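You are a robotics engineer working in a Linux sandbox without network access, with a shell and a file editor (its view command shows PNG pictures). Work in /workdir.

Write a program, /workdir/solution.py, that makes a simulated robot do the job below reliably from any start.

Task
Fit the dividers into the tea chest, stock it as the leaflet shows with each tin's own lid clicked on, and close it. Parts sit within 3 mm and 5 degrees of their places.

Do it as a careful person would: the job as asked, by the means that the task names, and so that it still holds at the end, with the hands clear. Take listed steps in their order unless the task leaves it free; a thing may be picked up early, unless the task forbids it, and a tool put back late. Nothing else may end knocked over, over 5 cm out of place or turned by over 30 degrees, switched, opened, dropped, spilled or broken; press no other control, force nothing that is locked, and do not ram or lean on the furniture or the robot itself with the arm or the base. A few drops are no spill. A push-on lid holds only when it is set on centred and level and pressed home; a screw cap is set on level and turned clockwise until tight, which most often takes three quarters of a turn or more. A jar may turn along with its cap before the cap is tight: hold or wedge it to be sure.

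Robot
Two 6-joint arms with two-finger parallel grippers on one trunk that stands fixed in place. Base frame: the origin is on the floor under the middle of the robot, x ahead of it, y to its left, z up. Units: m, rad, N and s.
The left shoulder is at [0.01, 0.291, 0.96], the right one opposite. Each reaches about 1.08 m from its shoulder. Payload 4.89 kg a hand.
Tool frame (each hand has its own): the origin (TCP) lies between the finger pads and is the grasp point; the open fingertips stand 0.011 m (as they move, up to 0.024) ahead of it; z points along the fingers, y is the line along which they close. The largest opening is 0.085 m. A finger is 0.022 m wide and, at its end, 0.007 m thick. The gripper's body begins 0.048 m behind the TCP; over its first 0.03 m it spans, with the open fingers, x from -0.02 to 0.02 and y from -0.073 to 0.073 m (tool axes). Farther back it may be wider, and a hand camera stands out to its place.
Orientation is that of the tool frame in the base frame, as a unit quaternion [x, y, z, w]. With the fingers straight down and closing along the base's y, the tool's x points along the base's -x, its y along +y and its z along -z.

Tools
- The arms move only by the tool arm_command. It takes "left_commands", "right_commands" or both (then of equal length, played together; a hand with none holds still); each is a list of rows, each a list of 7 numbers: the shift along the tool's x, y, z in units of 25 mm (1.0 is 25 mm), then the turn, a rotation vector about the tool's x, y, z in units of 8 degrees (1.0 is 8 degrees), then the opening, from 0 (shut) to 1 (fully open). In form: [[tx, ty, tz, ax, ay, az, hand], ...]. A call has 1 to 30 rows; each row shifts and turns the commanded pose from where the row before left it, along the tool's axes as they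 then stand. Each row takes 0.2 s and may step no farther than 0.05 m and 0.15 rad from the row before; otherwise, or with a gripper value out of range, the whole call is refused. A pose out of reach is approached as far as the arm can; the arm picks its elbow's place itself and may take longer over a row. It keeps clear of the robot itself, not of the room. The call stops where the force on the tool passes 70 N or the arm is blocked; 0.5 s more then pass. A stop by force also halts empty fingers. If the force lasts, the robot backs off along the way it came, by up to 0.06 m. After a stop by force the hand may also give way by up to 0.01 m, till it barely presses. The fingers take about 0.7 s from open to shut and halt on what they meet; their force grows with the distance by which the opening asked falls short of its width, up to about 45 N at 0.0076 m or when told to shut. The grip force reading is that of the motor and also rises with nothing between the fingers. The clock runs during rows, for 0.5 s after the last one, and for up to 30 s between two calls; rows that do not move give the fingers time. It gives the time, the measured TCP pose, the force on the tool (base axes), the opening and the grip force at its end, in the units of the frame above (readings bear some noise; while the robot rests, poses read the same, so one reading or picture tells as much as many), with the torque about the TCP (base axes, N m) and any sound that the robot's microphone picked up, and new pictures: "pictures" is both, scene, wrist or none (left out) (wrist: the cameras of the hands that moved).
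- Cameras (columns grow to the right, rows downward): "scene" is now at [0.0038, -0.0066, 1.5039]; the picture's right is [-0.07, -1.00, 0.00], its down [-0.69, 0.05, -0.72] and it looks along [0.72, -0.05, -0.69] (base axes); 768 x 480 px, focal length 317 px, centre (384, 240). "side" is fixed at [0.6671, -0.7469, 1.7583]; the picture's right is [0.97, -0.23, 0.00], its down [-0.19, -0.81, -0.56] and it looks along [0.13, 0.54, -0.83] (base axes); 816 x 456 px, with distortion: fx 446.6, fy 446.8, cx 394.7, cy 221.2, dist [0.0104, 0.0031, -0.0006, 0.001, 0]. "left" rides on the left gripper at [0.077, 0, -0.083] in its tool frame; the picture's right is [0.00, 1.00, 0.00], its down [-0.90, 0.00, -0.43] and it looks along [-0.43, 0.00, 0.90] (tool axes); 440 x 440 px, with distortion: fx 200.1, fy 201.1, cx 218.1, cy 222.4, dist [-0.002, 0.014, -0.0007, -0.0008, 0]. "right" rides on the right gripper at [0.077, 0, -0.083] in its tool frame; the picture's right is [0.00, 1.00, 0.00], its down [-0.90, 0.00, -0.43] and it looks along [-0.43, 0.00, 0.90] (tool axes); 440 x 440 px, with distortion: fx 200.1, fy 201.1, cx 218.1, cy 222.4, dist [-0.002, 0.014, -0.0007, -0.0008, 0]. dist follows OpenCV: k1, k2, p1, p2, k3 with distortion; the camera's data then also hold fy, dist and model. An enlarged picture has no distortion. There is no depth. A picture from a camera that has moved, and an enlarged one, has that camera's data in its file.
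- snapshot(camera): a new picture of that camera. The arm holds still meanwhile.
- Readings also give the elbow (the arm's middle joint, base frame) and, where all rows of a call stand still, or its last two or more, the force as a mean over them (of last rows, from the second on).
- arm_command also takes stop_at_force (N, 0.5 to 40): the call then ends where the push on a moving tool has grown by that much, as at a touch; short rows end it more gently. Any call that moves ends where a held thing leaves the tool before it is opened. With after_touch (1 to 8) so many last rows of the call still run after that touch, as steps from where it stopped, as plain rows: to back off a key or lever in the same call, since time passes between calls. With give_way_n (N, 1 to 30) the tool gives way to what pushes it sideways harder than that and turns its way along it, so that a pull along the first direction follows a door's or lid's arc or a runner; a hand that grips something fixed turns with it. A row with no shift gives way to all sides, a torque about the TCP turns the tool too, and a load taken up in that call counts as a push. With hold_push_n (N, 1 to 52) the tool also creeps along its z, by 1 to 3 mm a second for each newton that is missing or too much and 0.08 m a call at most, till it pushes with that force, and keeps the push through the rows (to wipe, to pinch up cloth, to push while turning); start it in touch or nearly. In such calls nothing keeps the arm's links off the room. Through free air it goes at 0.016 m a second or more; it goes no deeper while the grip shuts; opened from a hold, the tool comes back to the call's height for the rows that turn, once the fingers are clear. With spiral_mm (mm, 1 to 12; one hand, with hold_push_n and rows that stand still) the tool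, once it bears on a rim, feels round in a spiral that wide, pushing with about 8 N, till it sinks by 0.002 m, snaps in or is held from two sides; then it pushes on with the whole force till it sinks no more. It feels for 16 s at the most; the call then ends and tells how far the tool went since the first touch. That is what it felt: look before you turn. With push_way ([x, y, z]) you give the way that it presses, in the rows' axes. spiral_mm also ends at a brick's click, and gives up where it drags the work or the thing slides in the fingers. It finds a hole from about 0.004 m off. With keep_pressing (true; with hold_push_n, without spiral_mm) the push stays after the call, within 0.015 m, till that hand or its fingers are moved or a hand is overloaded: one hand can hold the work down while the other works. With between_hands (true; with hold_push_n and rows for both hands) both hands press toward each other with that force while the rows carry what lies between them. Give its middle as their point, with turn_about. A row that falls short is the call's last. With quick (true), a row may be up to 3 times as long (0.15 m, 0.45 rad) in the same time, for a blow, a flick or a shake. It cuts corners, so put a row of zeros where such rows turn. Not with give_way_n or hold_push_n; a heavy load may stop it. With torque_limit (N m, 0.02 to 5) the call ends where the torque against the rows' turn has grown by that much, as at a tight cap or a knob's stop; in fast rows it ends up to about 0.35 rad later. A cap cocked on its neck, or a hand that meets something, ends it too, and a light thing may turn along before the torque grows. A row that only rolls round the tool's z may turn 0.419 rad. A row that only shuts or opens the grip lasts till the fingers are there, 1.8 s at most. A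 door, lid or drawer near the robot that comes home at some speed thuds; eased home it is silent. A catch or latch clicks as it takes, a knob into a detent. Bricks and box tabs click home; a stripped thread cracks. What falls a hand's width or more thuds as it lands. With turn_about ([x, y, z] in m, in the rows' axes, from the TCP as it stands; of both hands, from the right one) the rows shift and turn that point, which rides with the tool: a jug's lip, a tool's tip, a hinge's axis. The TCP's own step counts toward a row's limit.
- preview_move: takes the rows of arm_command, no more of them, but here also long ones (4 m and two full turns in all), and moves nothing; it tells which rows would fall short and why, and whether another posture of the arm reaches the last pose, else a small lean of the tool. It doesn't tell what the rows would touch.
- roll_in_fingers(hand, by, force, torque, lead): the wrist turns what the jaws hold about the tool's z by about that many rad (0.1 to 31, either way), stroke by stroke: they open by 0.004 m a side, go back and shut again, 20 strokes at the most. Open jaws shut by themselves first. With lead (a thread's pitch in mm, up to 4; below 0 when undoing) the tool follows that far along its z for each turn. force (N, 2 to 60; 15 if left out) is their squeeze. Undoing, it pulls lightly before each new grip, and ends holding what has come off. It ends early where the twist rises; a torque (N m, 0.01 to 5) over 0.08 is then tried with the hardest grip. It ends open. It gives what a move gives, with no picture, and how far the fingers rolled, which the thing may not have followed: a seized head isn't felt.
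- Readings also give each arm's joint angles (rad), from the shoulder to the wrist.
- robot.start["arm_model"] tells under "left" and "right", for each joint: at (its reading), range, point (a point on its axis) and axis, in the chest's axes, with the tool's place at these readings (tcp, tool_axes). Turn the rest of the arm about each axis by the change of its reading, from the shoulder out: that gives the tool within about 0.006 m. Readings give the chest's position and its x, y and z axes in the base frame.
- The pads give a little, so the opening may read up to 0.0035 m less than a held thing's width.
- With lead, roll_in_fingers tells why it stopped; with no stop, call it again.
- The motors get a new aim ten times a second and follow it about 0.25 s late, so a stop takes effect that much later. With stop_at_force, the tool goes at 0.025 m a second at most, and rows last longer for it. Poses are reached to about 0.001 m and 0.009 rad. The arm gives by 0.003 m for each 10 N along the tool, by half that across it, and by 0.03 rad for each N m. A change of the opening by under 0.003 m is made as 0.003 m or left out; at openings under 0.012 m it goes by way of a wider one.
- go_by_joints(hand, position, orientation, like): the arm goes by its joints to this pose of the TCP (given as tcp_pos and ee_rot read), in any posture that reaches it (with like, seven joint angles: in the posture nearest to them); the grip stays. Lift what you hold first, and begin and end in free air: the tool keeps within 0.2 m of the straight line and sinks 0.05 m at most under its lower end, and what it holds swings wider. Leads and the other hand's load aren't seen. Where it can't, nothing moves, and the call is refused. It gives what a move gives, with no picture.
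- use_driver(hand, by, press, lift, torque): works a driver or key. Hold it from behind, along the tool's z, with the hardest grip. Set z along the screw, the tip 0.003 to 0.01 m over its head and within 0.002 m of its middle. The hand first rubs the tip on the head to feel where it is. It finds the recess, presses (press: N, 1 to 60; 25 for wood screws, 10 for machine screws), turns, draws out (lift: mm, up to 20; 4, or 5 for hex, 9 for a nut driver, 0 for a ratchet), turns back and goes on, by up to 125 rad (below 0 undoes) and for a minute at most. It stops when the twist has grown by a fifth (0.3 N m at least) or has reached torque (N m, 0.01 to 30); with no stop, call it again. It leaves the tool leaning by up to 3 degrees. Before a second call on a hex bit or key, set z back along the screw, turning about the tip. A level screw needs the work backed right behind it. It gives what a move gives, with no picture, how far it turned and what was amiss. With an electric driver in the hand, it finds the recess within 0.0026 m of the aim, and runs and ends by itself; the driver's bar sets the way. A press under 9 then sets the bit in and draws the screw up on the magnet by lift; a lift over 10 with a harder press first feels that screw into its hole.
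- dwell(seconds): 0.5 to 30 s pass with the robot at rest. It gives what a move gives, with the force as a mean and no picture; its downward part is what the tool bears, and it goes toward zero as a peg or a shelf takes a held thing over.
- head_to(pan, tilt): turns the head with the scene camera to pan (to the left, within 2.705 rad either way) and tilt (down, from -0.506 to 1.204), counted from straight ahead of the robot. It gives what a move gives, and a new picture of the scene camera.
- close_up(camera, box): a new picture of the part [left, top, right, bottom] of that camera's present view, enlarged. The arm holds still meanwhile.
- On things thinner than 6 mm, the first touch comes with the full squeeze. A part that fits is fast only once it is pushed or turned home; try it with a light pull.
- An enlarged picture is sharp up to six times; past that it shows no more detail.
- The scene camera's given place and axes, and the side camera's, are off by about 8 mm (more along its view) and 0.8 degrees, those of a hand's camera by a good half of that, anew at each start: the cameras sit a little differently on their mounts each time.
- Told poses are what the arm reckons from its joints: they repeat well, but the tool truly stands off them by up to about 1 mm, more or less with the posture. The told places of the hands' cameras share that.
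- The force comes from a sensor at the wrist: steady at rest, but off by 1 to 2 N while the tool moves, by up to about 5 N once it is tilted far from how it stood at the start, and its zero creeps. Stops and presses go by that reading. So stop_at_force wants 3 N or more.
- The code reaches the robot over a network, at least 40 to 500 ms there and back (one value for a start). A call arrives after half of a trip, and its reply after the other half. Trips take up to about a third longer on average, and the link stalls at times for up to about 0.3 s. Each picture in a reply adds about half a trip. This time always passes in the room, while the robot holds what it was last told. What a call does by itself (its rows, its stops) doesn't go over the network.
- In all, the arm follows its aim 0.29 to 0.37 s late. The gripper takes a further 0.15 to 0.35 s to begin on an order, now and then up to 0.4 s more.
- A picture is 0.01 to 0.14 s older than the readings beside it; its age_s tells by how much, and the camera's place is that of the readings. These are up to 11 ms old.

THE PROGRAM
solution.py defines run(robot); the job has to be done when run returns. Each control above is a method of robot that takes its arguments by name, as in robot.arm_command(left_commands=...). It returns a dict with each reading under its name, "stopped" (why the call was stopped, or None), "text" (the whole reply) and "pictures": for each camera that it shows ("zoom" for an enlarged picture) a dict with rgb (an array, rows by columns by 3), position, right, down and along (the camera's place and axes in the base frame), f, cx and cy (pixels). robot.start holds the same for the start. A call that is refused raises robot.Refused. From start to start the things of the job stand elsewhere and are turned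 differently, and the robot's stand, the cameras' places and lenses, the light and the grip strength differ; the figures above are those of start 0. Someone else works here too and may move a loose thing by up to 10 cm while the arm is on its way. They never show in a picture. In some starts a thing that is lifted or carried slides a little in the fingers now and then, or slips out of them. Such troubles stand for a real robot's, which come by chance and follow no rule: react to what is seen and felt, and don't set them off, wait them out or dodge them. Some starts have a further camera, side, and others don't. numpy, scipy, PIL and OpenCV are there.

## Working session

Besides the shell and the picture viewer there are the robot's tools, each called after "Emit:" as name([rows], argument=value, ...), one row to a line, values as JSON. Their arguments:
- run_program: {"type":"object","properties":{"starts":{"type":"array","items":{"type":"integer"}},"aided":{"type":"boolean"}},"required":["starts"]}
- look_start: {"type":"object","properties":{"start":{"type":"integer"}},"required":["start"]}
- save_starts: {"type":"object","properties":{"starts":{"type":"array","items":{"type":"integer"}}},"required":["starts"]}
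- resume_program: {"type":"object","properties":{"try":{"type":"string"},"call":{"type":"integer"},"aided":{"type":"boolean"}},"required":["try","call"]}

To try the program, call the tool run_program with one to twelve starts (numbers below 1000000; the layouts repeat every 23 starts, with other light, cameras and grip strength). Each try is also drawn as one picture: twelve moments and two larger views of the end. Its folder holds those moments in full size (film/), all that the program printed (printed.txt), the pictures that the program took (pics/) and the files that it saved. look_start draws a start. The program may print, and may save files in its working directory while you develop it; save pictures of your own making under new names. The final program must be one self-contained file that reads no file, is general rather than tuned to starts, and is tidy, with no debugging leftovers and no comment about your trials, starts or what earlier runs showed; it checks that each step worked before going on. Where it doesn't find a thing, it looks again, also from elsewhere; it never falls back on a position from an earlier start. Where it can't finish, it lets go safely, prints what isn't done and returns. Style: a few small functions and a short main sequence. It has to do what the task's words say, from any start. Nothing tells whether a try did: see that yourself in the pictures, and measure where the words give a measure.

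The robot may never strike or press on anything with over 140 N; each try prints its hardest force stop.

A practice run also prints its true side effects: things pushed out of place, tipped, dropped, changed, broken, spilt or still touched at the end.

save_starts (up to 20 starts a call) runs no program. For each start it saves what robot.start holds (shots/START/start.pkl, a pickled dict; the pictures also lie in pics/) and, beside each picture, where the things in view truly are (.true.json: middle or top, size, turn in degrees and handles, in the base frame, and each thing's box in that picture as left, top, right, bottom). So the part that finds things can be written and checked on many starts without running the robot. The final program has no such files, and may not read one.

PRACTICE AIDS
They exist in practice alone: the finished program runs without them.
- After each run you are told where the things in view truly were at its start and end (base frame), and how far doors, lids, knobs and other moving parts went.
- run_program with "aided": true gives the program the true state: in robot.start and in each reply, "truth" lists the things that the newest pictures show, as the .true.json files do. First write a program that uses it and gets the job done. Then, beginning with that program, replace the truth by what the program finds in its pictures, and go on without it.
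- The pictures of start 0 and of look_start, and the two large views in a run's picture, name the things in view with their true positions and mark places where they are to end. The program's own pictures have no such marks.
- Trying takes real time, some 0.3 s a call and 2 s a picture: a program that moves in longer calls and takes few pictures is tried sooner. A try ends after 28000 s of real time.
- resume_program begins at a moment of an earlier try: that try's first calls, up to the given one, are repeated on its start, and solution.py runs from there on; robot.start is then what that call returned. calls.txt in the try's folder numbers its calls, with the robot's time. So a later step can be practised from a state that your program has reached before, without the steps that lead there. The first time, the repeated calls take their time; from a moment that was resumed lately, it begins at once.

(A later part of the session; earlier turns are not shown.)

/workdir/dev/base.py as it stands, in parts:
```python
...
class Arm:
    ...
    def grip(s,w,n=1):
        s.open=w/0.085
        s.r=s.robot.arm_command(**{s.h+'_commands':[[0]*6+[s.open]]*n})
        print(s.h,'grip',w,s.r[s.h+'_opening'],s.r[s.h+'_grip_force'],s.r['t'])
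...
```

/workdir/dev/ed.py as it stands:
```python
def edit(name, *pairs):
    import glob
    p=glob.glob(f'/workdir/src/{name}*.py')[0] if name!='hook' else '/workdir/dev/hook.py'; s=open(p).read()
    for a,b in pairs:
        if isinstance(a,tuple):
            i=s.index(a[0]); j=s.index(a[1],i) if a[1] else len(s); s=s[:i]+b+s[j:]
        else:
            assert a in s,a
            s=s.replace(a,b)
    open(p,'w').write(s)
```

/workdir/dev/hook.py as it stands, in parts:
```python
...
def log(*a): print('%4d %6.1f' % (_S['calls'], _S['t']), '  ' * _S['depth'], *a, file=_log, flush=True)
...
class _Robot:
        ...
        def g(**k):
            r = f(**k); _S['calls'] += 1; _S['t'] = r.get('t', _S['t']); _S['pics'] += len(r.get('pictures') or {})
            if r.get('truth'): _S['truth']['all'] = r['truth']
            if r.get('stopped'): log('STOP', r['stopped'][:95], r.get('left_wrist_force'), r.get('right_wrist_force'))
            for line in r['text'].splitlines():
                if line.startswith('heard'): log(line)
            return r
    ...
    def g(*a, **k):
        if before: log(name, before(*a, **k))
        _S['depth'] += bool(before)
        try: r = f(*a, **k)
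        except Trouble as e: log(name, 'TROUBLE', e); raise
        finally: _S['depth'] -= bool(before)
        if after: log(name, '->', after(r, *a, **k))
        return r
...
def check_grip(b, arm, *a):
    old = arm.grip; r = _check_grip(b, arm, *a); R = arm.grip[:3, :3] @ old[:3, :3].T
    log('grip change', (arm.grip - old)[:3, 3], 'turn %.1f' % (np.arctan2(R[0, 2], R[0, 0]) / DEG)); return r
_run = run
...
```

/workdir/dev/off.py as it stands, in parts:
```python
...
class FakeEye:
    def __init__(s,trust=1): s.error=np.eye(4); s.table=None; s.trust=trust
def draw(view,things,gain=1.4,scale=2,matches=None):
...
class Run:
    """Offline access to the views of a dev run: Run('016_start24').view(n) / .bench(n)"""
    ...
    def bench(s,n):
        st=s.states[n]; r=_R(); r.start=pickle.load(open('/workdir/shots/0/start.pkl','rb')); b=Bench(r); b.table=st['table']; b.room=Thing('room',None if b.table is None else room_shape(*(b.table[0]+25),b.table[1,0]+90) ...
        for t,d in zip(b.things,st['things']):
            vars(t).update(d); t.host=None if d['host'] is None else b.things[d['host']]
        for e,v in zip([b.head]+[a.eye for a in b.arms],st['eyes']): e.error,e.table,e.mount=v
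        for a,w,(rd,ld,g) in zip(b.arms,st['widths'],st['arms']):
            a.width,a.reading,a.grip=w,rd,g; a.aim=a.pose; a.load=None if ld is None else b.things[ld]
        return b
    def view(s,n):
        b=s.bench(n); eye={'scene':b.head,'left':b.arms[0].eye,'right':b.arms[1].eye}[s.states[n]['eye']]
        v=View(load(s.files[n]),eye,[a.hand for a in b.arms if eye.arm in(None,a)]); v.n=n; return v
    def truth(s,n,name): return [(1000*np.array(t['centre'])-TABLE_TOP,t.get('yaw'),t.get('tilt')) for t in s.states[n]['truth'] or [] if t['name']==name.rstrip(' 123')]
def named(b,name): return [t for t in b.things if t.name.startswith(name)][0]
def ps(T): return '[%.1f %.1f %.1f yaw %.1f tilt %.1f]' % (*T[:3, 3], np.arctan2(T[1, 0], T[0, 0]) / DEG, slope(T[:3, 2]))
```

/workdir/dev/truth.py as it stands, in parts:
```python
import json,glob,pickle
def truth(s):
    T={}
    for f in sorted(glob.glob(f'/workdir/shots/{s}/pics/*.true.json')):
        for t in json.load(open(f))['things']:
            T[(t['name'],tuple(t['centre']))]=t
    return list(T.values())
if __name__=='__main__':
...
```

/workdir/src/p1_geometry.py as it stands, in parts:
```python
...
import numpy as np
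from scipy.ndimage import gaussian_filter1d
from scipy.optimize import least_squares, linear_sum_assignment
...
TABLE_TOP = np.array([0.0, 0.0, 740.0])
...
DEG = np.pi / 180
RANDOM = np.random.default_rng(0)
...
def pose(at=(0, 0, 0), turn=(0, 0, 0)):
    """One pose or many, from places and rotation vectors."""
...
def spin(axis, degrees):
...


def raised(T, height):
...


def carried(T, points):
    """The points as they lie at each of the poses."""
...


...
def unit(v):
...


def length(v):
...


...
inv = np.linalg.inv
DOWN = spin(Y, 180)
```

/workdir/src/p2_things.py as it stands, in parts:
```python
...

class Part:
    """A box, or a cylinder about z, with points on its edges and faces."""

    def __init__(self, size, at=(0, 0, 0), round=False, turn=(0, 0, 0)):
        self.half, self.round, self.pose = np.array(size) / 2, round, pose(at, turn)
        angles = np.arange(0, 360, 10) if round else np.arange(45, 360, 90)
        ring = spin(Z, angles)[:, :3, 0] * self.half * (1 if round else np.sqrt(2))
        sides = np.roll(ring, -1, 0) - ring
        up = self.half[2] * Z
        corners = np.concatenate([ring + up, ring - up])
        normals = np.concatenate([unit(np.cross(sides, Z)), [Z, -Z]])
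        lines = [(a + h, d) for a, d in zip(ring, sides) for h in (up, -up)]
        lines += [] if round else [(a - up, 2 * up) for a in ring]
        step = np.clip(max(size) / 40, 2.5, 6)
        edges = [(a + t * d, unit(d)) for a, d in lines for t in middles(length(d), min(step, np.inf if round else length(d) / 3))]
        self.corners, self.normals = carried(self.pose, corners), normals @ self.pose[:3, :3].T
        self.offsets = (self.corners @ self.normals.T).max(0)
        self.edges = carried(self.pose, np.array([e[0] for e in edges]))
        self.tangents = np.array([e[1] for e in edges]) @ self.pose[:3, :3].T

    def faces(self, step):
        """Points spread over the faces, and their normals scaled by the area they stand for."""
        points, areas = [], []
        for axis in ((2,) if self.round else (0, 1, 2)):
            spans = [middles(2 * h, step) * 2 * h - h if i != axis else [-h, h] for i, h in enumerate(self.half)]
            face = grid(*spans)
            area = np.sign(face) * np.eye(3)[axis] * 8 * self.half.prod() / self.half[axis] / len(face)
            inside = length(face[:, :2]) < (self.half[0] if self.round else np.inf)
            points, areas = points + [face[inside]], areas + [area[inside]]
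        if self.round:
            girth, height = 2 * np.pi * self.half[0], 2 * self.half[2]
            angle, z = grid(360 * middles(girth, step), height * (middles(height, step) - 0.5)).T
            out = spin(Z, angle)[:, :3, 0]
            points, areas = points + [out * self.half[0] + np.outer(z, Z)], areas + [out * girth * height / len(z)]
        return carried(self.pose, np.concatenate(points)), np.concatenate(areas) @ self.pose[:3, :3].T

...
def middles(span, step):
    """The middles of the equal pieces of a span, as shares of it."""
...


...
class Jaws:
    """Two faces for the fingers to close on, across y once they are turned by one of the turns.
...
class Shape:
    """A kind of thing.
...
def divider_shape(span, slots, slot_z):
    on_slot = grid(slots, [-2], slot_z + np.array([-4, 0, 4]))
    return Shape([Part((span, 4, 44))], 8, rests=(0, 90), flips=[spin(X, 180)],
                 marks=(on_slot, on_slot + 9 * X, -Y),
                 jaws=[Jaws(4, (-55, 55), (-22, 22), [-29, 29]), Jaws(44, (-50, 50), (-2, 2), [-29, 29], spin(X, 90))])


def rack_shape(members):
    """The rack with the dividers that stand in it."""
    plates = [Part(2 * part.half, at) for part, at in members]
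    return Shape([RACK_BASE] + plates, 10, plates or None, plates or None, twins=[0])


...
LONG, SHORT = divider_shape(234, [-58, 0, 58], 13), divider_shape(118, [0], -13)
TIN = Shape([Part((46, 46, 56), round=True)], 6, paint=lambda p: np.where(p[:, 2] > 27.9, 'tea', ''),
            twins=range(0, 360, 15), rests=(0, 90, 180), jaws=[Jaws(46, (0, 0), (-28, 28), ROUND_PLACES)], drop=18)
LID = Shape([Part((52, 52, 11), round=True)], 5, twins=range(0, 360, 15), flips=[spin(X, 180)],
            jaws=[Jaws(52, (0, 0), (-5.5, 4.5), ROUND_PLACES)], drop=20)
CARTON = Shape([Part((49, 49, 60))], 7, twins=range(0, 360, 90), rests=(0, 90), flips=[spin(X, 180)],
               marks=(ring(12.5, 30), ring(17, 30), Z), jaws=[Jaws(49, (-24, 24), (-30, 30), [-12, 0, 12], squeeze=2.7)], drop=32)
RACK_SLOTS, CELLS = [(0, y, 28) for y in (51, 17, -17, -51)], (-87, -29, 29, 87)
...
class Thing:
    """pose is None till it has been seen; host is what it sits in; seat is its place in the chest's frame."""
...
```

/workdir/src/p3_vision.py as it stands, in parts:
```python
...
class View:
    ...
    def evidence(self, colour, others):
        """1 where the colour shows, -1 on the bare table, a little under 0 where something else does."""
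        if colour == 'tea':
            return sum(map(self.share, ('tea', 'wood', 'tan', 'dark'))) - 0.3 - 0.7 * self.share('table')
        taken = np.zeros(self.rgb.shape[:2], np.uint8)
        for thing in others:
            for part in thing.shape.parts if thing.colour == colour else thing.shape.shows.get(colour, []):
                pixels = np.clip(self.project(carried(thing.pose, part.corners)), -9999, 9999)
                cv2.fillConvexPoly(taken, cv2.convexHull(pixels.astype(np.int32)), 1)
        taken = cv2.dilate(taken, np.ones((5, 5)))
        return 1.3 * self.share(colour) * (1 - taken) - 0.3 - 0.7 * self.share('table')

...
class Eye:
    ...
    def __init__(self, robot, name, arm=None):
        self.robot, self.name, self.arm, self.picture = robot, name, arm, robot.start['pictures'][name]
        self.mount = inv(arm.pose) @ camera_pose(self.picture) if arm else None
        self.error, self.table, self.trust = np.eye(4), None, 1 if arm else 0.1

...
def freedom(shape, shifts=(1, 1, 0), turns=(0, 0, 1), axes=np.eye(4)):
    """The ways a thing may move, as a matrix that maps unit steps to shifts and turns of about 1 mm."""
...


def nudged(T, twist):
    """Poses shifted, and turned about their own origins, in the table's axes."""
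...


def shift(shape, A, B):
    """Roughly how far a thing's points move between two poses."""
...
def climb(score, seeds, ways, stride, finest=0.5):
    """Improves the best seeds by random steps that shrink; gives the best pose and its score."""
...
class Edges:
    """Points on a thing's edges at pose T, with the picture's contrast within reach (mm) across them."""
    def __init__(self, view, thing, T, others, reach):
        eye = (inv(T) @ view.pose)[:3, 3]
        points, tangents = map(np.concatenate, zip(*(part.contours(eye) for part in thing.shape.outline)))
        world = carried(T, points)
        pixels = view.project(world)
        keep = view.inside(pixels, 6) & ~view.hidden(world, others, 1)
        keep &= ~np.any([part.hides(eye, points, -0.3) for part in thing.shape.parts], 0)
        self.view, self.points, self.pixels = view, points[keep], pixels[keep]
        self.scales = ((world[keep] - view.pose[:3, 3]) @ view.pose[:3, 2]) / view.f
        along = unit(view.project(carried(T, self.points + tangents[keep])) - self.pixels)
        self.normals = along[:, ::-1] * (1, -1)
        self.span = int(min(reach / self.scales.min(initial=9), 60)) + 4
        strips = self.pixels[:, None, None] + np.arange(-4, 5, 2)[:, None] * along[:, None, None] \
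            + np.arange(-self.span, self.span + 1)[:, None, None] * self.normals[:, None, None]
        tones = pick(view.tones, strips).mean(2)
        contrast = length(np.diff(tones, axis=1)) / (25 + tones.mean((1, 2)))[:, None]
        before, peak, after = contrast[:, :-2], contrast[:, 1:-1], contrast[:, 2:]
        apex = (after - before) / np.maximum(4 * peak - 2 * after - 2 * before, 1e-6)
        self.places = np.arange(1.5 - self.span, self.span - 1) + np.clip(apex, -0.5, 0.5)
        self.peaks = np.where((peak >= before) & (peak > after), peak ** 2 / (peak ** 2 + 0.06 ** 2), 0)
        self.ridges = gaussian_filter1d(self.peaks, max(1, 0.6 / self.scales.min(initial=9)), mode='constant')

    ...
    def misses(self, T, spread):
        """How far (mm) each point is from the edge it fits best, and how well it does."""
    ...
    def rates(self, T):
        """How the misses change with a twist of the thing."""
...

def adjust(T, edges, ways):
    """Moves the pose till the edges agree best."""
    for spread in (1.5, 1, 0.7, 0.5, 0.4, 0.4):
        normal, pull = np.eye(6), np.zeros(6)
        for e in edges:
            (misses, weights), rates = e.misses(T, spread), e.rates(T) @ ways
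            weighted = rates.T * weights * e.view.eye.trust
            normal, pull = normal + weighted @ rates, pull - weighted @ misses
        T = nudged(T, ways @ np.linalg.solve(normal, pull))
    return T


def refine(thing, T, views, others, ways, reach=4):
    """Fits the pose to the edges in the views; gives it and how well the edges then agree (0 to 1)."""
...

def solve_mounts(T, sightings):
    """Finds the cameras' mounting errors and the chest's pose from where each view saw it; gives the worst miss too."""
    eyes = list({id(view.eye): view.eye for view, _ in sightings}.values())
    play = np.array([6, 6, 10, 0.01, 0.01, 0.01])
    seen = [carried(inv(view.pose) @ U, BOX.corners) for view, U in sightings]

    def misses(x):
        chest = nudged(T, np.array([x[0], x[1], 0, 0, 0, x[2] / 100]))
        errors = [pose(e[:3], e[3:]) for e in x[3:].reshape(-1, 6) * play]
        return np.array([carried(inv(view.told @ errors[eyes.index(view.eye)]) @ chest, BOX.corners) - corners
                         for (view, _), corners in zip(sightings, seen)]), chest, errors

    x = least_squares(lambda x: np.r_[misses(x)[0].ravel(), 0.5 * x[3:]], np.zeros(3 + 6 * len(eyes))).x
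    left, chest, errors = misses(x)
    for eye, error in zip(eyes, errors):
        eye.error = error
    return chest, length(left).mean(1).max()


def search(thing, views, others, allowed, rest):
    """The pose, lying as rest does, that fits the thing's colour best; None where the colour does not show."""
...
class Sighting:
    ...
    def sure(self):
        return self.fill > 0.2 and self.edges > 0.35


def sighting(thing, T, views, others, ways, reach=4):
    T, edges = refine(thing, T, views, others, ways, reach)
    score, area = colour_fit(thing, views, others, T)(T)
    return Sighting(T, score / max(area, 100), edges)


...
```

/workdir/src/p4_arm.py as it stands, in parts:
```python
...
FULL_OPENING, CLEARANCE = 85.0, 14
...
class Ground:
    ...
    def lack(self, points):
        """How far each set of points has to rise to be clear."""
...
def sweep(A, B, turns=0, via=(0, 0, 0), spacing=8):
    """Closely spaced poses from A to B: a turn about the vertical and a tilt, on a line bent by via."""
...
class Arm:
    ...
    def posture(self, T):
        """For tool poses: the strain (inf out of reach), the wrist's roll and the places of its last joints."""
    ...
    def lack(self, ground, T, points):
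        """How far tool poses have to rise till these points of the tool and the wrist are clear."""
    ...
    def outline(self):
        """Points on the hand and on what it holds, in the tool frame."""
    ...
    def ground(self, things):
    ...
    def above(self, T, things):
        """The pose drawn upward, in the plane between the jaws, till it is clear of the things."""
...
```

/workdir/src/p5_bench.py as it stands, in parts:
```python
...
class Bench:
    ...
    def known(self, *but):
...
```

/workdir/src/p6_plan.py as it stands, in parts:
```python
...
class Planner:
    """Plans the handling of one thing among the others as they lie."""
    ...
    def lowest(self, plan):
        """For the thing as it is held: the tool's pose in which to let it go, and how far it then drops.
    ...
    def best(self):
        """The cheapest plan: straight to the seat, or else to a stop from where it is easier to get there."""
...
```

View /tmp/a.png

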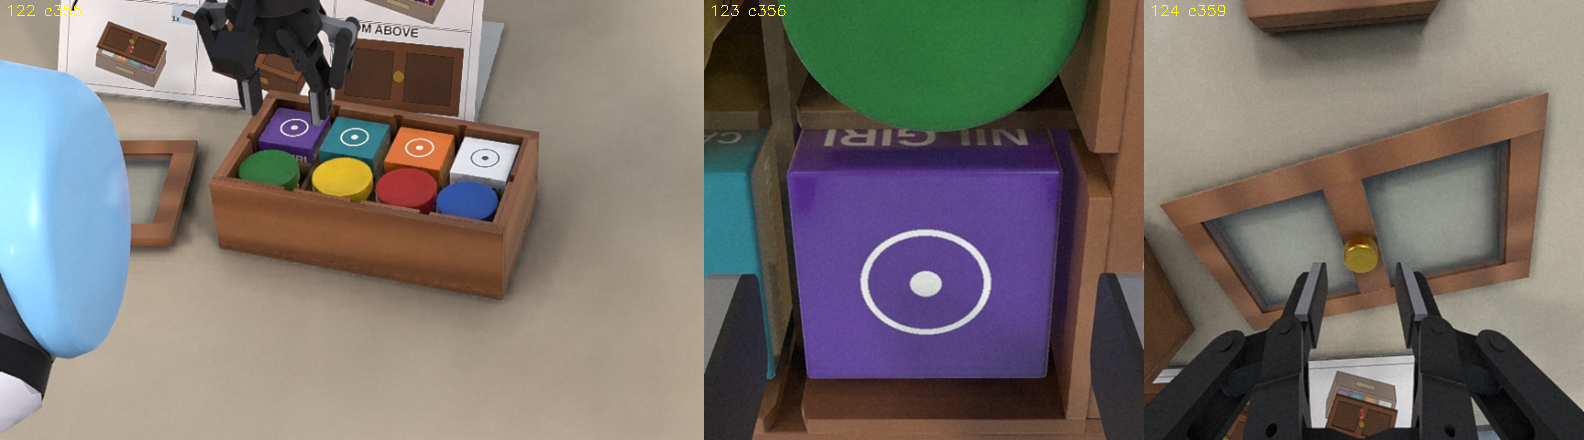

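```bash
cd /workdir && cat > /tmp/e.py <<'EOF'
exec(open('/workdir/dev/ed.py').read())
edit('p2',
(('class Part:','    def faces'),'''class Part:
    """A box, or a cylinder about z, with points on its edges and faces. bevel cuts off a box's corners at -y."""

    def __init__(self, size, at=(0, 0, 0), round=False, turn=(0, 0, 0), bevel=0):
        self.half, self.round, self.pose = np.array(size) / 2, round, pose(at, turn)
        angles = np.arange(0, 360, 10) if round else np.arange(45, 360, 90)
        ring = spin(Z, angles)[:, :3, 0] * self.half * (1 if round else np.sqrt(2))
        if bevel:
            ring = ring[[0, 1, 2, 2, 3, 3]] + bevel * np.array([0 * X, 0 * X, Y, X, -X, Y])
        sides = np.roll(ring, -1, 0) - ring
        up = self.half[2] * Z
        corners = np.concatenate([ring + up, ring - up])
        normals = np.concatenate([unit(np.cross(sides, Z)), [Z, -Z]])
        lines = [(a + h, d) for a, d in zip(ring, sides) for h in (up, -up)]
        lines += [] if round else [(a - up, 2 * up) for a in ring]
        step = np.clip(max(size) / 40, 2.5, 6)
        edges = [(a + t * d, unit(d)) for a, d in lines for t in middles(length(d), min(step, np.inf if round else length(d) / 6))]
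        self.corners, self.normals = carried(self.pose, corners), normals @ self.pose[:3, :3].T
        self.offsets = (self.corners @ self.normals.T).max(0)
        self.edges = carried(self.pose, np.array([e[0] for e in edges]))
        self.tangents = np.array([e[1] for e in edges]) @ self.pose[:3, :3].T

'''),
("Shape([Part((span, 4, 44))], 8,","Shape([Part((span, 44, 4), turn=90 * DEG * X, bevel=3)], 8,"),
("plates = [Part(2 * part.half, at) for part, at in members]","plates = [Part(2 * part.half, at, turn=90 * DEG * X, bevel=3) for part, at in members]"))
edit('p3',
("        self.ridges = gaussian_filter1d(self.peaks, max(1, 0.6 / self.scales.min(initial=9)), mode='constant')",
"""        blur = max(1, 0.6 / self.scales.min(initial=9))
        bell = -0.5 * (np.arange(-int(3 * blur), int(3 * blur) + 1) / blur) ** 2
        self.ridges = np.exp(grey_dilation(np.log(self.peaks + 1e-6), structure=bell[None])) if keep.any() else self.peaks"""),
("return sum(map(self.share, ('tea', 'wood', 'tan', 'dark'))) - 0.3","return sum(map(self.share, ('tea', 'wood', 'tan', 'dark', 'green'))) - 0.3"))
edit('p1',("import gaussian_filter1d","import grey_dilation"))
EOF
python3 /tmp/e.py; cat > /tmp/t.py <<'EOF'
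exec(open('/workdir/dev/off.py').read())
import re
cases={'lid':[],'tea tin':[],'carton':[]}
for name in ('016_start24','016_start29','016_start32'):
    r=Run(name)
    for l in open(r.dir+'/log.txt'):
        m=re.search(r'see \[(\d+)\] (.*?) \[(\S+) (\S+) (\S+) yaw (\S+) tilt (\S+)\].*fill (\S+) edges (\S+)',l)
        if m and float(m[8])>.3 and float(m[5]) in(5.5,28,30):
            for k in cases:
                if k in m[2]: b=r.bench(int(m[1])); t=named(b,m[2]); cases[k].append((r.view(int(m[1])),t,pose([float(x) for x in m.groups()[2:5]])@spin(Z,float(m[6])),b.known(t)))
print({k:len(v) for k,v in cases.items()})
def ev(k,shape,dz=0):
    out=[]
    for v,t,T,o in cases[k]:
        th=Thing('x',shape,t.colour); out.append(refine(th,raised(T,dz),[v],o,freedom(shape),2)[1])
    return '%.2f/%.2f'%(np.mean(out),np.min(out))
for h in (10,10.5,11): print('lid h',h,[(d,ev('lid',Shape([Part((d,d,h),round=True)],20),(h-11)/2)) for d in (49.8,50.2,50.6,51,51.4)])
for h in (55,56,57): print('tin h',h,[(d,ev('tea tin',Shape([Part((d,d,h),round=True)],20),(h-56)/2)) for d in (45.4,46,46.6)])
p=Part((46,46,56),round=True)
print('inner',[(d,ev('tea tin',Shape([p],20,outline=[Part((d,d,.01),28*Z,round=True)]))) for d in (42,42.5,43,43.5,44,44.5,45,45.5,46,46.5)])
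for h in (59,60,61): print('carton h',h,[(d,ev('carton',Shape([Part((d,d,h))],20),(h-60)/2)) for d in (48.4,49,49.6)])
EOF
time python3 /tmp/t.py
```

```text
{'lid': 11, 'tea tin': 12, 'carton': 8}
lid h 10 [(49.8, '0.66/0.58'), (50.2, '0.74/0.65'), (50.6, '0.78/0.70'), (51, '0.76/0.71'), (51.4, '0.69/0.59')]
lid h 10.5 [(49.8, '0.76/0.66'), (50.2, '0.80/0.71'), (50.6, '0.78/0.71'), (51, '0.71/0.65'), (51.4, '0.61/0.54')]
lid h 11 [(49.8, '0.78/0.68'), (50.2, '0.77/0.67'), (50.6, '0.71/0.63'), (51, '0.61/0.57'), (51.4, '0.52/0.47')]
tin h 55 [(45.4, '0.72/0.67'), (46, '0.74/0.69'), (46.6, '0.79/0.74')]
tin h 56 [(45.4, '0.75/0.72'), (46, '0.77/0.73'), (46.6, '0.71/0.65')]
tin h 57 [(45.4, '0.73/0.68'), (46, '0.68/0.61'), (46.6, '0.62/0.55')]
inner [(42, '0.72/0.69'), (42.5, '0.72/0.70'), (43, '0.72/0.67'), (43.5, '0.85/0.80'), (44, '0.94/0.89'), (44.5, '0.89/0.84'), (45, '0.88/0.85'), (45.5, '0.85/0.78'), (46, '0.80/0.74'), (46.5, '0.79/0.66')]
carton h 59 [(48.4, '0.73/0.65'), (49, '0.76/0.71'), (49.6, '0.64/0.54')]
carton h 60 [(48.4, '0.75/0.71'), (49, '0.64/0.56'), (49.6, '0.48/0.41')]
carton h 61 [(48.4, '0.62/0.55'), (49, '0.51/0.46'), (49.6, '0.41/0.37')]
real	0m17.566s
user	0m17.461s
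sys	0m0.236s
```

```bash
cd /workdir && cat > /tmp/e.py <<'EOF'
exec(open('/workdir/dev/ed.py').read())
edit('p2',
("TIN = Shape([Part((46, 46, 56), round=True)], 6, paint","TIN_BODY = Part((46, 46, 55.8), round=True)\nTIN = Shape([TIN_BODY], 6, outline=[TIN_BODY, Part((44, 44, 0.01), 27.9 * Z, round=True)],\n            paint"),
("p[:, 2] > 27.9, 'tea'","p[:, 2] > 27.8, 'tea'"),
("Part((52, 52, 11), round=True)","Part((50.4, 50.4, 10.7), round=True)"),("Jaws(52, (0, 0), (-5.5, 4.5)","Jaws(51.5, (0, 0), (-5.5, 4.5)"),
("Part((49, 49, 60))","Part((48.7, 48.7, 59.6))"),("ring(12.5, 30), ring(17, 30)","ring(12.5, 29.8), ring(17, 29.8)"))
edit('p3',
("blur = max(1, 0.6 / self.scales.min(initial=9))","blur = max(1, view.eye.blur / self.scales.min(initial=9))"),
("self.error, self.table, self.trust = np.eye(4), None, 1 if arm else 0.1","self.error, self.table = np.eye(4), None\n        self.trust, self.blur = (1, 0.6) if arm else (0.25, 1)"),
(("def adjust","def solve_mounts"),'''def adjust(T, edges, ways, stiffness):
    """Moves the pose till the edges agree best, against a spring that holds it where it was."""
    start, moved = T, np.zeros(6)
    for spread in (1.5, 1, 0.7, 0.5, 0.4, 0.4):
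        normal, pull = (1 + stiffness) * np.eye(6), -stiffness * moved
        for e in edges:
            (misses, weights), rates = e.misses(T, spread), e.rates(T) @ ways
            weighted = rates.T * weights * e.view.eye.trust
            normal, pull = normal + weighted @ rates, pull - weighted @ misses
        moved += np.linalg.solve(normal, pull)
        T = nudged(start, ways @ moved)
    return T


def refine(thing, T, views, others, ways, reach=4, loyalty=0):
    """Fits the pose to the edges in the views; gives it and how well the edges then agree (0 to 1).

    The pose jumps only where that brings more than loyalty points onto edges.
    """
    start = T

    def score(U):
        moved = shift(thing.shape, start, U)
        return sum(e.score(U) * e.view.eye.trust ** 0.5 for e in edges) - 0.1 * moved - loyalty * np.minimum(moved / 2.5, 1)

    if reach:
        edges = [Edges(view, thing, T, others, 2 * reach) for view in views]
        seeds = nudged(T, np.linspace(0, 0.6 * reach, 600)[:, None] * RANDOM.standard_normal((600, 6)) @ ways.T)
        T, _ = climb(score, seeds, ways, reach / 3, 0.15)
    edges = [Edges(view, thing, T, others, 3) for view in views]
    T = adjust(T, edges, ways, loyalty / 2)
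    agreement = np.concatenate([e.misses(T, 0.5)[1] for e in edges])
    return T, agreement.sum() / max(len(agreement), 30)


'''),
("def sighting(thing, T, views, others, ways, reach=4):\n    T, edges = refine(thing, T, views, others, ways, reach)","def sighting(thing, T, views, others, ways, reach=4, loyalty=0):\n    T, edges = refine(thing, T, views, others, ways, reach, loyalty)"),
("return self.fill > 0.2 and self.edges > 0.35","return self.fill > 0.1 and self.edges > 0.4 and self.worth > 0.8"))
EOF
python3 /tmp/e.py; sed -i 's/s.trust=trust/s.trust=trust; s.blur=.6/' dev/off.py; cat > dev/t_grip.py <<'EOF'
exec(open('/workdir/dev/off.py').read())
import re
for name in sys.argv[1:]:
    r=Run(name); prev=None; last=None
    for l in open(r.dir+'/log.txt'):
        if ' take ->' in l: fresh=True
        if 'grip change' in l:
            m=re.search(r'see \[(\d+), (\d+)\]',prev); ns=[int(m[1]),int(m[2])]
            if fresh:
                b=r.bench(ns[1]); a=[a for a in b.arms if a.load][0]; t=a.load; vs=[r.view(n) for n in ns]; o=b.known(t); out=[]
                tr=min(r.truth(ns[1],t.name),key=lambda x:length(x[0]-t.at),default=None)
                for views,loy,ways in ((vs[:1],6,(1,1,1)),(vs,6,(1,0,1)),(vs,0,(1,0,1))):
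                    s=sighting(t,t.pose,views,o,freedom(t.shape,ways,(0,1,0),a.pose),7,loy); g=inv(a.pose)@s.pose; R=g[:3,:3]@a.grip[:3,:3].T
                    out.append('%4.1f %4.1f %4.1f r%4.1f e%.2f'%(*(g-a.grip)[:3,3],np.arctan2(R[0,2],R[0,0])/DEG,s.edges))
                print(name[-2:],a.side[0],'%3d'%ns[0],t.name.replace('tea ','')[:9].ljust(9),' | '.join(out),'' if tr is None else 'T %.0f %.0f %.0f t%s'%(*(a.pose[:3,:3].T@(tr[0]-t.at)),tr[2]))
            fresh=False
        prev=l
EOF
time python3 dev/t_grip.py 016_start24 016_start26 016_start29 016_start32 016_start34 016_start46
```

```text
24 l  14 long divi  1.4 -0.4 -0.3 r-0.0 e0.94 |  1.3  0.0 -0.6 r-0.1 e0.69 |  1.3 -0.0 -0.6 r-0.1 e0.69 T 1 0 -1 t0
24 l  22 short div  0.1 -0.1 -0.0 r 0.0 e0.92 |  0.3  0.0 -0.4 r 0.1 e0.69 |  1.5  0.0 -2.6 r-0.5 e0.80 T -0 0 -0 t0
24 l  27 short div -0.0 -0.2 -0.1 r 0.0 e0.92 |  0.1 -0.0 -0.3 r 0.1 e0.75 |  0.5 -0.0 -1.0 r-0.0 e0.77 T -1 -0 -0 t0
24 l  40 short div  0.4 -0.2  0.3 r-0.1 e0.89 |  1.2  0.0 -0.6 r 0.1 e0.75 |  1.3  0.0 -0.8 r-0.0 e0.75 T 0 -0 -0 t0
24 l  45 blue tin  -0.2 -0.1 -0.4 r-0.1 e0.89 | -0.1  0.0 -0.6 r-0.1 e0.73 | -0.2 -0.0 -0.6 r-0.1 e0.73 T -0 0 -0 t0
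24 l  52 green tin  0.5  0.3 -0.3 r-0.1 e0.83 |  1.0 -0.0 -0.8 r 0.1 e0.71 |  0.9 -0.0 -0.7 r 0.1 e0.70 T 1 -0 -0 t1
24 l  58 red tin    0.3  0.3  0.0 r-0.0 e0.87 |  0.4  0.0 -0.1 r 0.1 e0.70 |  0.5 -0.0 -0.2 r 0.1 e0.70 T 1 0 -1 t0
24 l  64 yellow ti -0.2  0.0  0.0 r-0.2 e0.86 | -0.3 -0.0  0.1 r-0.1 e0.67 | -0.4  0.0  0.1 r-0.0 e0.67 T -0 0 0 t0
24 r  70 blue tin   0.5  0.6 -0.4 r 0.1 e0.83 |  0.1  0.0  0.2 r-0.4 e0.71 |  0.2  0.0  0.1 r-0.5 e0.71 
24 l  76 green tin  1.3  0.3  0.1 r 0.1 e0.84 |  1.3  0.0 -0.0 r 0.1 e0.73 |  1.4  0.0 -0.2 r 0.3 e0.73 T 1 -0 -1 t0
24 r  82 red tin l  1.0  0.8 -0.1 r-0.2 e0.81 |  0.7  0.0  0.3 r-0.2 e0.54 |  1.7  0.0 -1.2 r 0.4 e0.52 T 1 -0 -1 t0
24 r  88 yellow ti  0.2  0.8 -0.5 r-0.7 e0.75 | -0.1 -0.0 -0.0 r-0.8 e0.49 |  0.7  0.0 -1.3 r-0.1 e0.49 
24 r  94 orange ba  0.4  0.9 -0.1 r 0.6 e0.85 |  0.8  0.0 -0.8 r 0.5 e0.43 |  1.0 -0.0 -1.2 r 0.5 e0.43 T 1 0 -1 t0
24 l 100 teal bag   0.0  0.3  0.5 r-0.3 e0.85 |  0.4  0.0  0.1 r-0.2 e0.64 |  0.4 -0.0  0.1 r-0.3 e0.63 T 0 -0 0 t1
24 l 108 white bag -0.5 -0.3  0.4 r 1.1 e0.84 | -0.2 -0.0 -0.1 r 1.2 e0.69 | -0.3  0.0 -0.1 r 1.3 e0.69 T 0 -0 -0 t0
24 l 118 purple ba -0.0 -0.3  0.3 r-0.1 e0.83 |  0.1 -0.0  0.1 r-0.1 e0.61 |  0.2 -0.0  0.0 r-0.2 e0.61 T -0 0 0 t0
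24 l 125 chest lid  0.4  0.4  0.1 r-0.1 e0.71 |  0.2  0.0 -0.2 r 0.2 e0.59 |  0.2  0.0 -0.4 r 0.4 e0.61 T -0 0 0 t0
26 l  14 long divi  1.4 -0.5 -0.2 r 0.0 e0.96 |  1.2 -0.0 -0.4 r-0.0 e0.67 |  1.2 -0.0 -0.4 r-0.0 e0.66 T 0 0 -0 t0
26 l  19 short div -0.6 -0.2 -0.3 r 0.1 e0.94 | -0.0 -0.0 -1.3 r 0.1 e0.63 |  0.4 -0.0 -2.2 r 0.0 e0.63 T -1 1 -0 t0
29 l  14 long divi  1.3 -0.2  0.0 r-0.0 e0.90 |  1.2  0.0 -0.3 r 0.0 e0.76 |  1.3  0.0 -0.4 r 0.1 e0.77 T 1 1 -0 t0
29 l  25 long divi  0.5  0.0 -0.1 r-0.0 e0.89 |  0.4  0.0 -0.3 r-0.0 e0.77 |  0.4 -0.0 -0.3 r-0.1 e0.77 T -0 0 -0 t0
29 l  31 short div  0.4 -1.0 -0.3 r 0.1 e0.91 | -0.3 -0.0 -0.2 r 0.0 e0.54 | -0.5 -0.0 -0.5 r 0.2 e0.55 T 0 -1 -1 t0
29 l  36 short div -0.1 -1.1 -0.1 r-0.1 e0.86 | -0.3 -0.0 -0.4 r-0.4 e0.54 | -0.6 -0.0 -0.5 r-0.7 e0.58 T 0 -0 -0 t0
29 l  41 short div -0.2 -0.8 -0.1 r-0.1 e0.89 | -0.5 -0.0 -0.0 r-0.3 e0.67 | -0.7 -0.0  0.0 r-0.5 e0.69 T 0 -1 0 t1
29 r  46 blue tin  -0.1 -0.8  0.0 r-0.2 e0.87 | -0.3  0.0  0.2 r 0.1 e0.68 | -0.5  0.0  0.6 r 0.1 e0.68 T 0 1 -0 t0
29 l  55 green tin  0.2 -0.0 -0.3 r 0.2 e0.87 |  0.2  0.0 -0.3 r 0.2 e0.74 |  0.2 -0.0 -0.4 r 0.2 e0.75 T -1 -0 1 t0
29 l  61 red tin    0.1 -0.6 -0.3 r-0.1 e0.86 |  0.0 -0.0 -0.8 r 0.4 e0.72 | -0.0 -0.0 -0.7 r 0.4 e0.72 T 1 0 -1 t0
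29 r  67 yellow ti  0.5 -0.4 -0.5 r-0.2 e0.87 | -0.0 -0.0  0.0 r 0.3 e0.77 | -0.0 -0.0  0.0 r 0.3 e0.77 T -1 1 -0 t0
29 l  73 blue tin   0.9 -0.5  0.6 r-0.4 e0.76 |  0.5  0.0  1.1 r-0.6 e0.66 |  0.2 -0.0  1.5 r-1.0 e0.66 
29 l  79 green tin  0.7  0.1 -0.0 r 0.3 e0.86 |  0.7  0.0 -0.0 r-0.0 e0.81 |  0.8  0.0 -0.1 r 0.1 e0.81 T 1 0 0 t1
29 r  88 red tin l  1.3  0.5  0.1 r-0.3 e0.80 |  0.8 -0.0  0.9 r-0.6 e0.72 |  0.7  0.0  0.9 r-0.7 e0.72 T -1 1 0 t0
29 r  94 yellow ti  0.9  0.7 -0.1 r-0.3 e0.77 |  0.4  0.0  0.6 r-0.5 e0.68 |  0.3  0.0  0.6 r-0.6 e0.68 
29 r 100 orange ba -0.0  0.3 -0.1 r 0.1 e0.84 | -0.2  0.0  0.1 r 0.2 e0.74 | -0.3  0.0  0.2 r 0.3 e0.75 T -1 1 0 t0
29 r 106 teal bag   0.1  0.3 -0.3 r 0.4 e0.86 | -0.1 -0.0 -0.0 r 0.3 e0.72 | -0.1  0.0 -0.1 r 0.3 e0.72 T -0 1 0 t0
29 r 112 white bag -0.2 -0.0  0.0 r 0.5 e0.75 | -0.3 -0.0  0.1 r 0.5 e0.77 | -0.4 -0.0  0.2 r 0.5 e0.77 T -1 1 1 t0
29 l 118 purple ba  0.3 -0.4  0.4 r 0.7 e0.90 |  0.5 -0.0  0.1 r 0.6 e0.69 |  0.5 -0.0  0.1 r 0.6 e0.69 T 1 0 -0 t0
29 l 124 chest lid  0.3  0.1 -0.2 r-0.2 e0.68 |  0.1 -0.0 -0.3 r-0.1 e0.61 |  0.1 -0.0 -0.4 r-0.1 e0.61 T -1 0 0 t1
32 l  15 long divi  0.2 -0.4 -0.1 r-0.1 e0.89 |  0.0  0.0 -0.3 r-0.1 e0.70 | -0.0  0.0 -0.3 r-0.1 e0.70 T -1 -0 -1 t0
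32 l  20 short div -0.1  0.0 -0.1 r 0.1 e0.95 | -0.1  0.0 -0.0 r 0.1 e0.77 | -0.3  0.0  0.6 r 0.4 e0.78 T -0 -1 0 t0
32 l  25 short div -0.3 -0.1 -0.2 r 0.3 e0.94 | -0.5  0.0  0.0 r 0.2 e0.82 | -0.2  0.0 -0.5 r 0.3 e0.82 T 0 -1 -1 t0
32 l  38 short div  0.4 -0.0 -0.2 r 1.3 e0.91 |  0.3  0.0  0.2 r 1.4 e0.78 |  0.3 -0.0  1.1 r 2.3 e0.80 T 0 0 2 t2
32 l  49 blue tin   0.1  0.1 -0.4 r-0.1 e0.91 | -0.1  0.0 -0.2 r-0.2 e0.84 | -0.1 -0.0 -0.3 r-0.2 e0.85 T 1 -0 -0 t0
32 l  61 green tin  0.4  0.2 -1.6 r-0.7 e0.90 |  0.7 -0.0 -1.9 r-0.6 e0.77 |  0.8  0.0 -2.2 r-0.7 e0.78 T 1 -0 -2 t0
32 l  67 red tin   -0.2 -0.2  0.1 r-0.1 e0.89 | -0.3 -0.0  0.2 r-0.2 e0.72 | -0.3 -0.0  0.3 r-0.2 e0.72 T 1 -0 -0 t0
32 r  73 yellow ti -1.7  1.6  0.3 r 0.2 e0.89 | -3.1 -0.0  1.6 r 0.0 e0.67 | -3.1 -0.0  1.7 r-0.0 e0.67 T -1 1 -0 t0
32 r  82 blue tin  -0.1  1.5 -0.1 r 0.3 e0.73 |  2.2  0.0 -3.9 r 1.7 e0.67 |  2.7  0.0 -4.6 r 2.0 e0.67 
32 r  88 green tin  0.5  1.2 -0.3 r-0.2 e0.74 | -0.2  0.0  0.4 r-0.3 e0.59 | -0.8 -0.0  1.4 r-0.9 e0.63 T 0 0 -0 t0
32 r  97 red tin l  1.8  1.5 -0.7 r 2.1 e0.78 |  0.3 -0.0  1.3 r 0.9 e0.52 | -0.8 -0.0  3.1 r 0.3 e0.60 T 2 1 -0 t2
34 l  14 long divi -0.4 -0.8 -0.2 r 0.0 e0.85 | -0.4 -0.0  0.2 r 0.2 e0.61 | -0.4  0.0  0.3 r 0.2 e0.62 T -1 0 -0 t0
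34 l  19 short div  0.2 -0.6  0.0 r-0.1 e0.87 | -0.1  0.0  0.0 r-0.1 e0.61 | -0.1  0.0  0.0 r-0.2 e0.61 T -1 0 -0 t0
34 l  24 short div  0.1 -0.4 -0.0 r-0.0 e0.86 | -0.0  0.0 -0.0 r 0.3 e0.70 | -0.0  0.0 -0.1 r 0.3 e0.70 T -0 0 -0 t0
34 l  29 short div  0.2 -0.5 -0.0 r 0.0 e0.84 | -0.1  0.0  0.4 r 0.2 e0.61 | -0.2 -0.0  0.6 r 0.4 e0.61 T -1 -1 -0 t0
34 l  34 blue tin   0.4 -0.4 -0.0 r-0.4 e0.88 |  0.2  0.0 -0.1 r-0.2 e0.77 |  0.2  0.0 -0.2 r-0.2 e0.77 T -0 -0 0 t0
34 r  40 green tin -2.3 -1.6 -0.3 r-0.2 e0.86 | -1.8 -0.0 -0.8 r 0.1 e0.63 | -1.8  0.0 -0.8 r 0.3 e0.64 T -1 -0 -0 t0
46 l  14 long divi  0.1  0.4 -0.2 r 0.0 e0.90 |  0.2  0.0  0.2 r-0.1 e0.42 |  2.0  0.0 -1.7 r-0.2 e0.53 T 0 1 0 t0
46 l  21 long divi  0.1  0.4  0.0 r 0.0 e0.89 |  0.0  0.0 -0.3 r 0.0 e0.45 |  4.1 -0.0 -5.1 r-0.1 e0.71 T 0 0 -1 t0
46 l  28 long divi -0.5  0.3  0.1 r 0.0 e0.82 | -0.5  0.0 -3.8 r 0.5 e0.66 | -0.4  0.0 -3.0 r 1.1 e0.66 T -5 -0 1 t0
46 l  35 long divi -5.3  0.7 -6.2 r-0.0 e0.92 | -2.1 -0.0 -3.6 r-0.0 e0.60 | -2.0 -0.0 -3.6 r-0.0 e0.60 T -5 1 0 t0
46 l  42 long divi -0.2  0.5  0.1 r-0.0 e0.89 | -0.1  0.0 -0.1 r 0.0 e0.37 |  4.1  0.0 -4.1 r 0.4 e0.60 T -0 0 -0 t0
46 l  49 long divi -1.6  0.3  0.2 r 0.1 e0.86 | -1.9 -0.0 -3.7 r 0.0 e0.64 | -1.8 -0.0 -3.7 r 0.1 e0.65 T -5 -0 -1 t0
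46 l  56 long divi  1.7  0.5 -0.7 r-0.1 e0.87 |  5.5 -0.0 -5.6 r-0.2 e0.55 |  5.6 -0.0 -5.4 r-0.1 e0.55 T 2 0 -1 t0
46 l  65 long divi -0.6  0.3  0.0 r 0.0 e0.82 | -0.5 -0.0 -2.5 r 0.6 e0.74 | -0.5 -0.0 -2.7 r 0.4 e0.74 T -4 0 -0 t0
real	0m22.062s
user	0m21.586s
sys	0m0.615s
```

```bash
cd /workdir && sed -n '30,33p' runs/016_start24/calls.txt | cut -c1-400; cat > /tmp/t.py <<'EOF'
import re,glob,numpy as np
E=[]
for f in glob.glob('/workdir/runs/016*/log.txt'):
    L=open(f).read().splitlines()
    for l,n in zip(L,L[1:]):
        m=re.search(r'feel -> short (\S+) err \[(.*?)\] (\S+)',l)
        if m and 'take ->' in n: E.append([*map(float,m[2].split()),float(m[3])])
E=np.array(E); print(len(E),E.mean(0).round(2),E.std(0).round(2),np.percentile(abs(E),90,axis=0),abs(E).max(0))
EOF
python3 /tmp/t.py; grep -h TROUBLE runs/016_start29/log.txt runs/016_start24/log.txt| cut -c1-100
```

```text
30 81.6 s arm_command
31 85.6 s arm_command
32 87.5 s arm_command
33 91.3 s arm_command
73 [ 0.04 -0.03  0.05  0.29] [0.46 0.44 0.61 0.13] [0.7   0.7   1.08  0.464] [1.5 1.5 1.6 0.6]
  50  123.6      lowest TROUBLE no way to set the long divider down
  50  123.6      set_down TROUBLE no way to set the long divider down
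  85  195.9      set_down TROUBLE the short divider 3 slipped out
```

```bash
cd /workdir && cat > /tmp/t.py <<'EOF'
exec(open('/workdir/dev/off.py').read())
r=Run('016_start32'); b=r.bench(41); t=named(b,'blue tea tin'); t.pose=pose((972.3,-397.7,28))@spin(Z,54.1)
p=Planner(b,t).best(); a=p.arm; print(a.side,p.cost,p.final,ps(p.tool@DOWN))
a.reading=dict(a.reading); a.reading['right_tcp_pos']=(p.tool[:3,3]+TABLE_TOP)/1000; a.reading['right_ee_rot']=Rotation.from_matrix(p.tool[:3,:3]).as_quat(); a.aim=a.pose; a.width=37; a.reading['right_opening']=.046
a.load,a.grip=t,inv(a.pose)@t.pose
tool,drop=Planner(b,t).lowest(p); above=a.above(tool,b.known()); print(ps(tool@DOWN),ps(above@DOWN),a.posture(above)[:2],a.posture(a.aim)[:2])
g=a.ground(b.known()); inward = unit((a.base - (a.aim + above)[:3, 3] / 2) * (1, 1, 0))
for bend in (0,60,150):
  for turns in (0,1,-1):
    path=sweep(a.aim,above,turns,bend*inward); po=a.posture(path); lift=np.maximum(a.lack(g,path,a.outline())+CLEARANCE,0); p2=a.posture(raised(path,lift.max()))
    print(bend,turns,abs(np.diff(po[1])).max().round(1),lift.max().round(),lift.argmax(),len(lift),np.isinf(p2[0]).sum(),np.flatnonzero(np.isinf(p2[0]))[:3],p2[1].min().round(2),p2[1].max().round(2))
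EOF
python3 /tmp/t.py
```

```text
right 10.838465706126247 True [958.0 -396.2 65.5 yaw -5.9 tilt 30.0]
[906.3 156.2 77.4 yaw 44.2 tilt 30.0] [906.3 156.2 155.4 yaw 44.2 tilt 30.0] (array(inf), np.float64(-0.30245443231312863)) (array(0.), np.float64(-0.020432829729038714))
0 0 0.0 37.0 40 72 2 [70 71] -0.3 -0.02
0 1 6.3 34.0 143 240 148 [63 64 65] -3.14 3.12
0 -1 6.3 36.0 104 182 137 [45 46 47] -3.14 3.12
60 0 0.0 34.0 52 87 2 [85 86] -0.3 -0.02
60 1 6.3 37.0 87 240 115 [75 76 77] -3.13 3.13
60 -1 6.3 34.0 72 182 102 [56 57 58] -3.12 3.14
150 0 0.0 31.0 46 109 1 [108] -0.3 -0.02
150 1 6.3 38.0 95 240 47 [101 102 103] -3.12 3.14
150 -1 6.3 36.0 75 182 36 [86 87 88] -3.13 3.12
```

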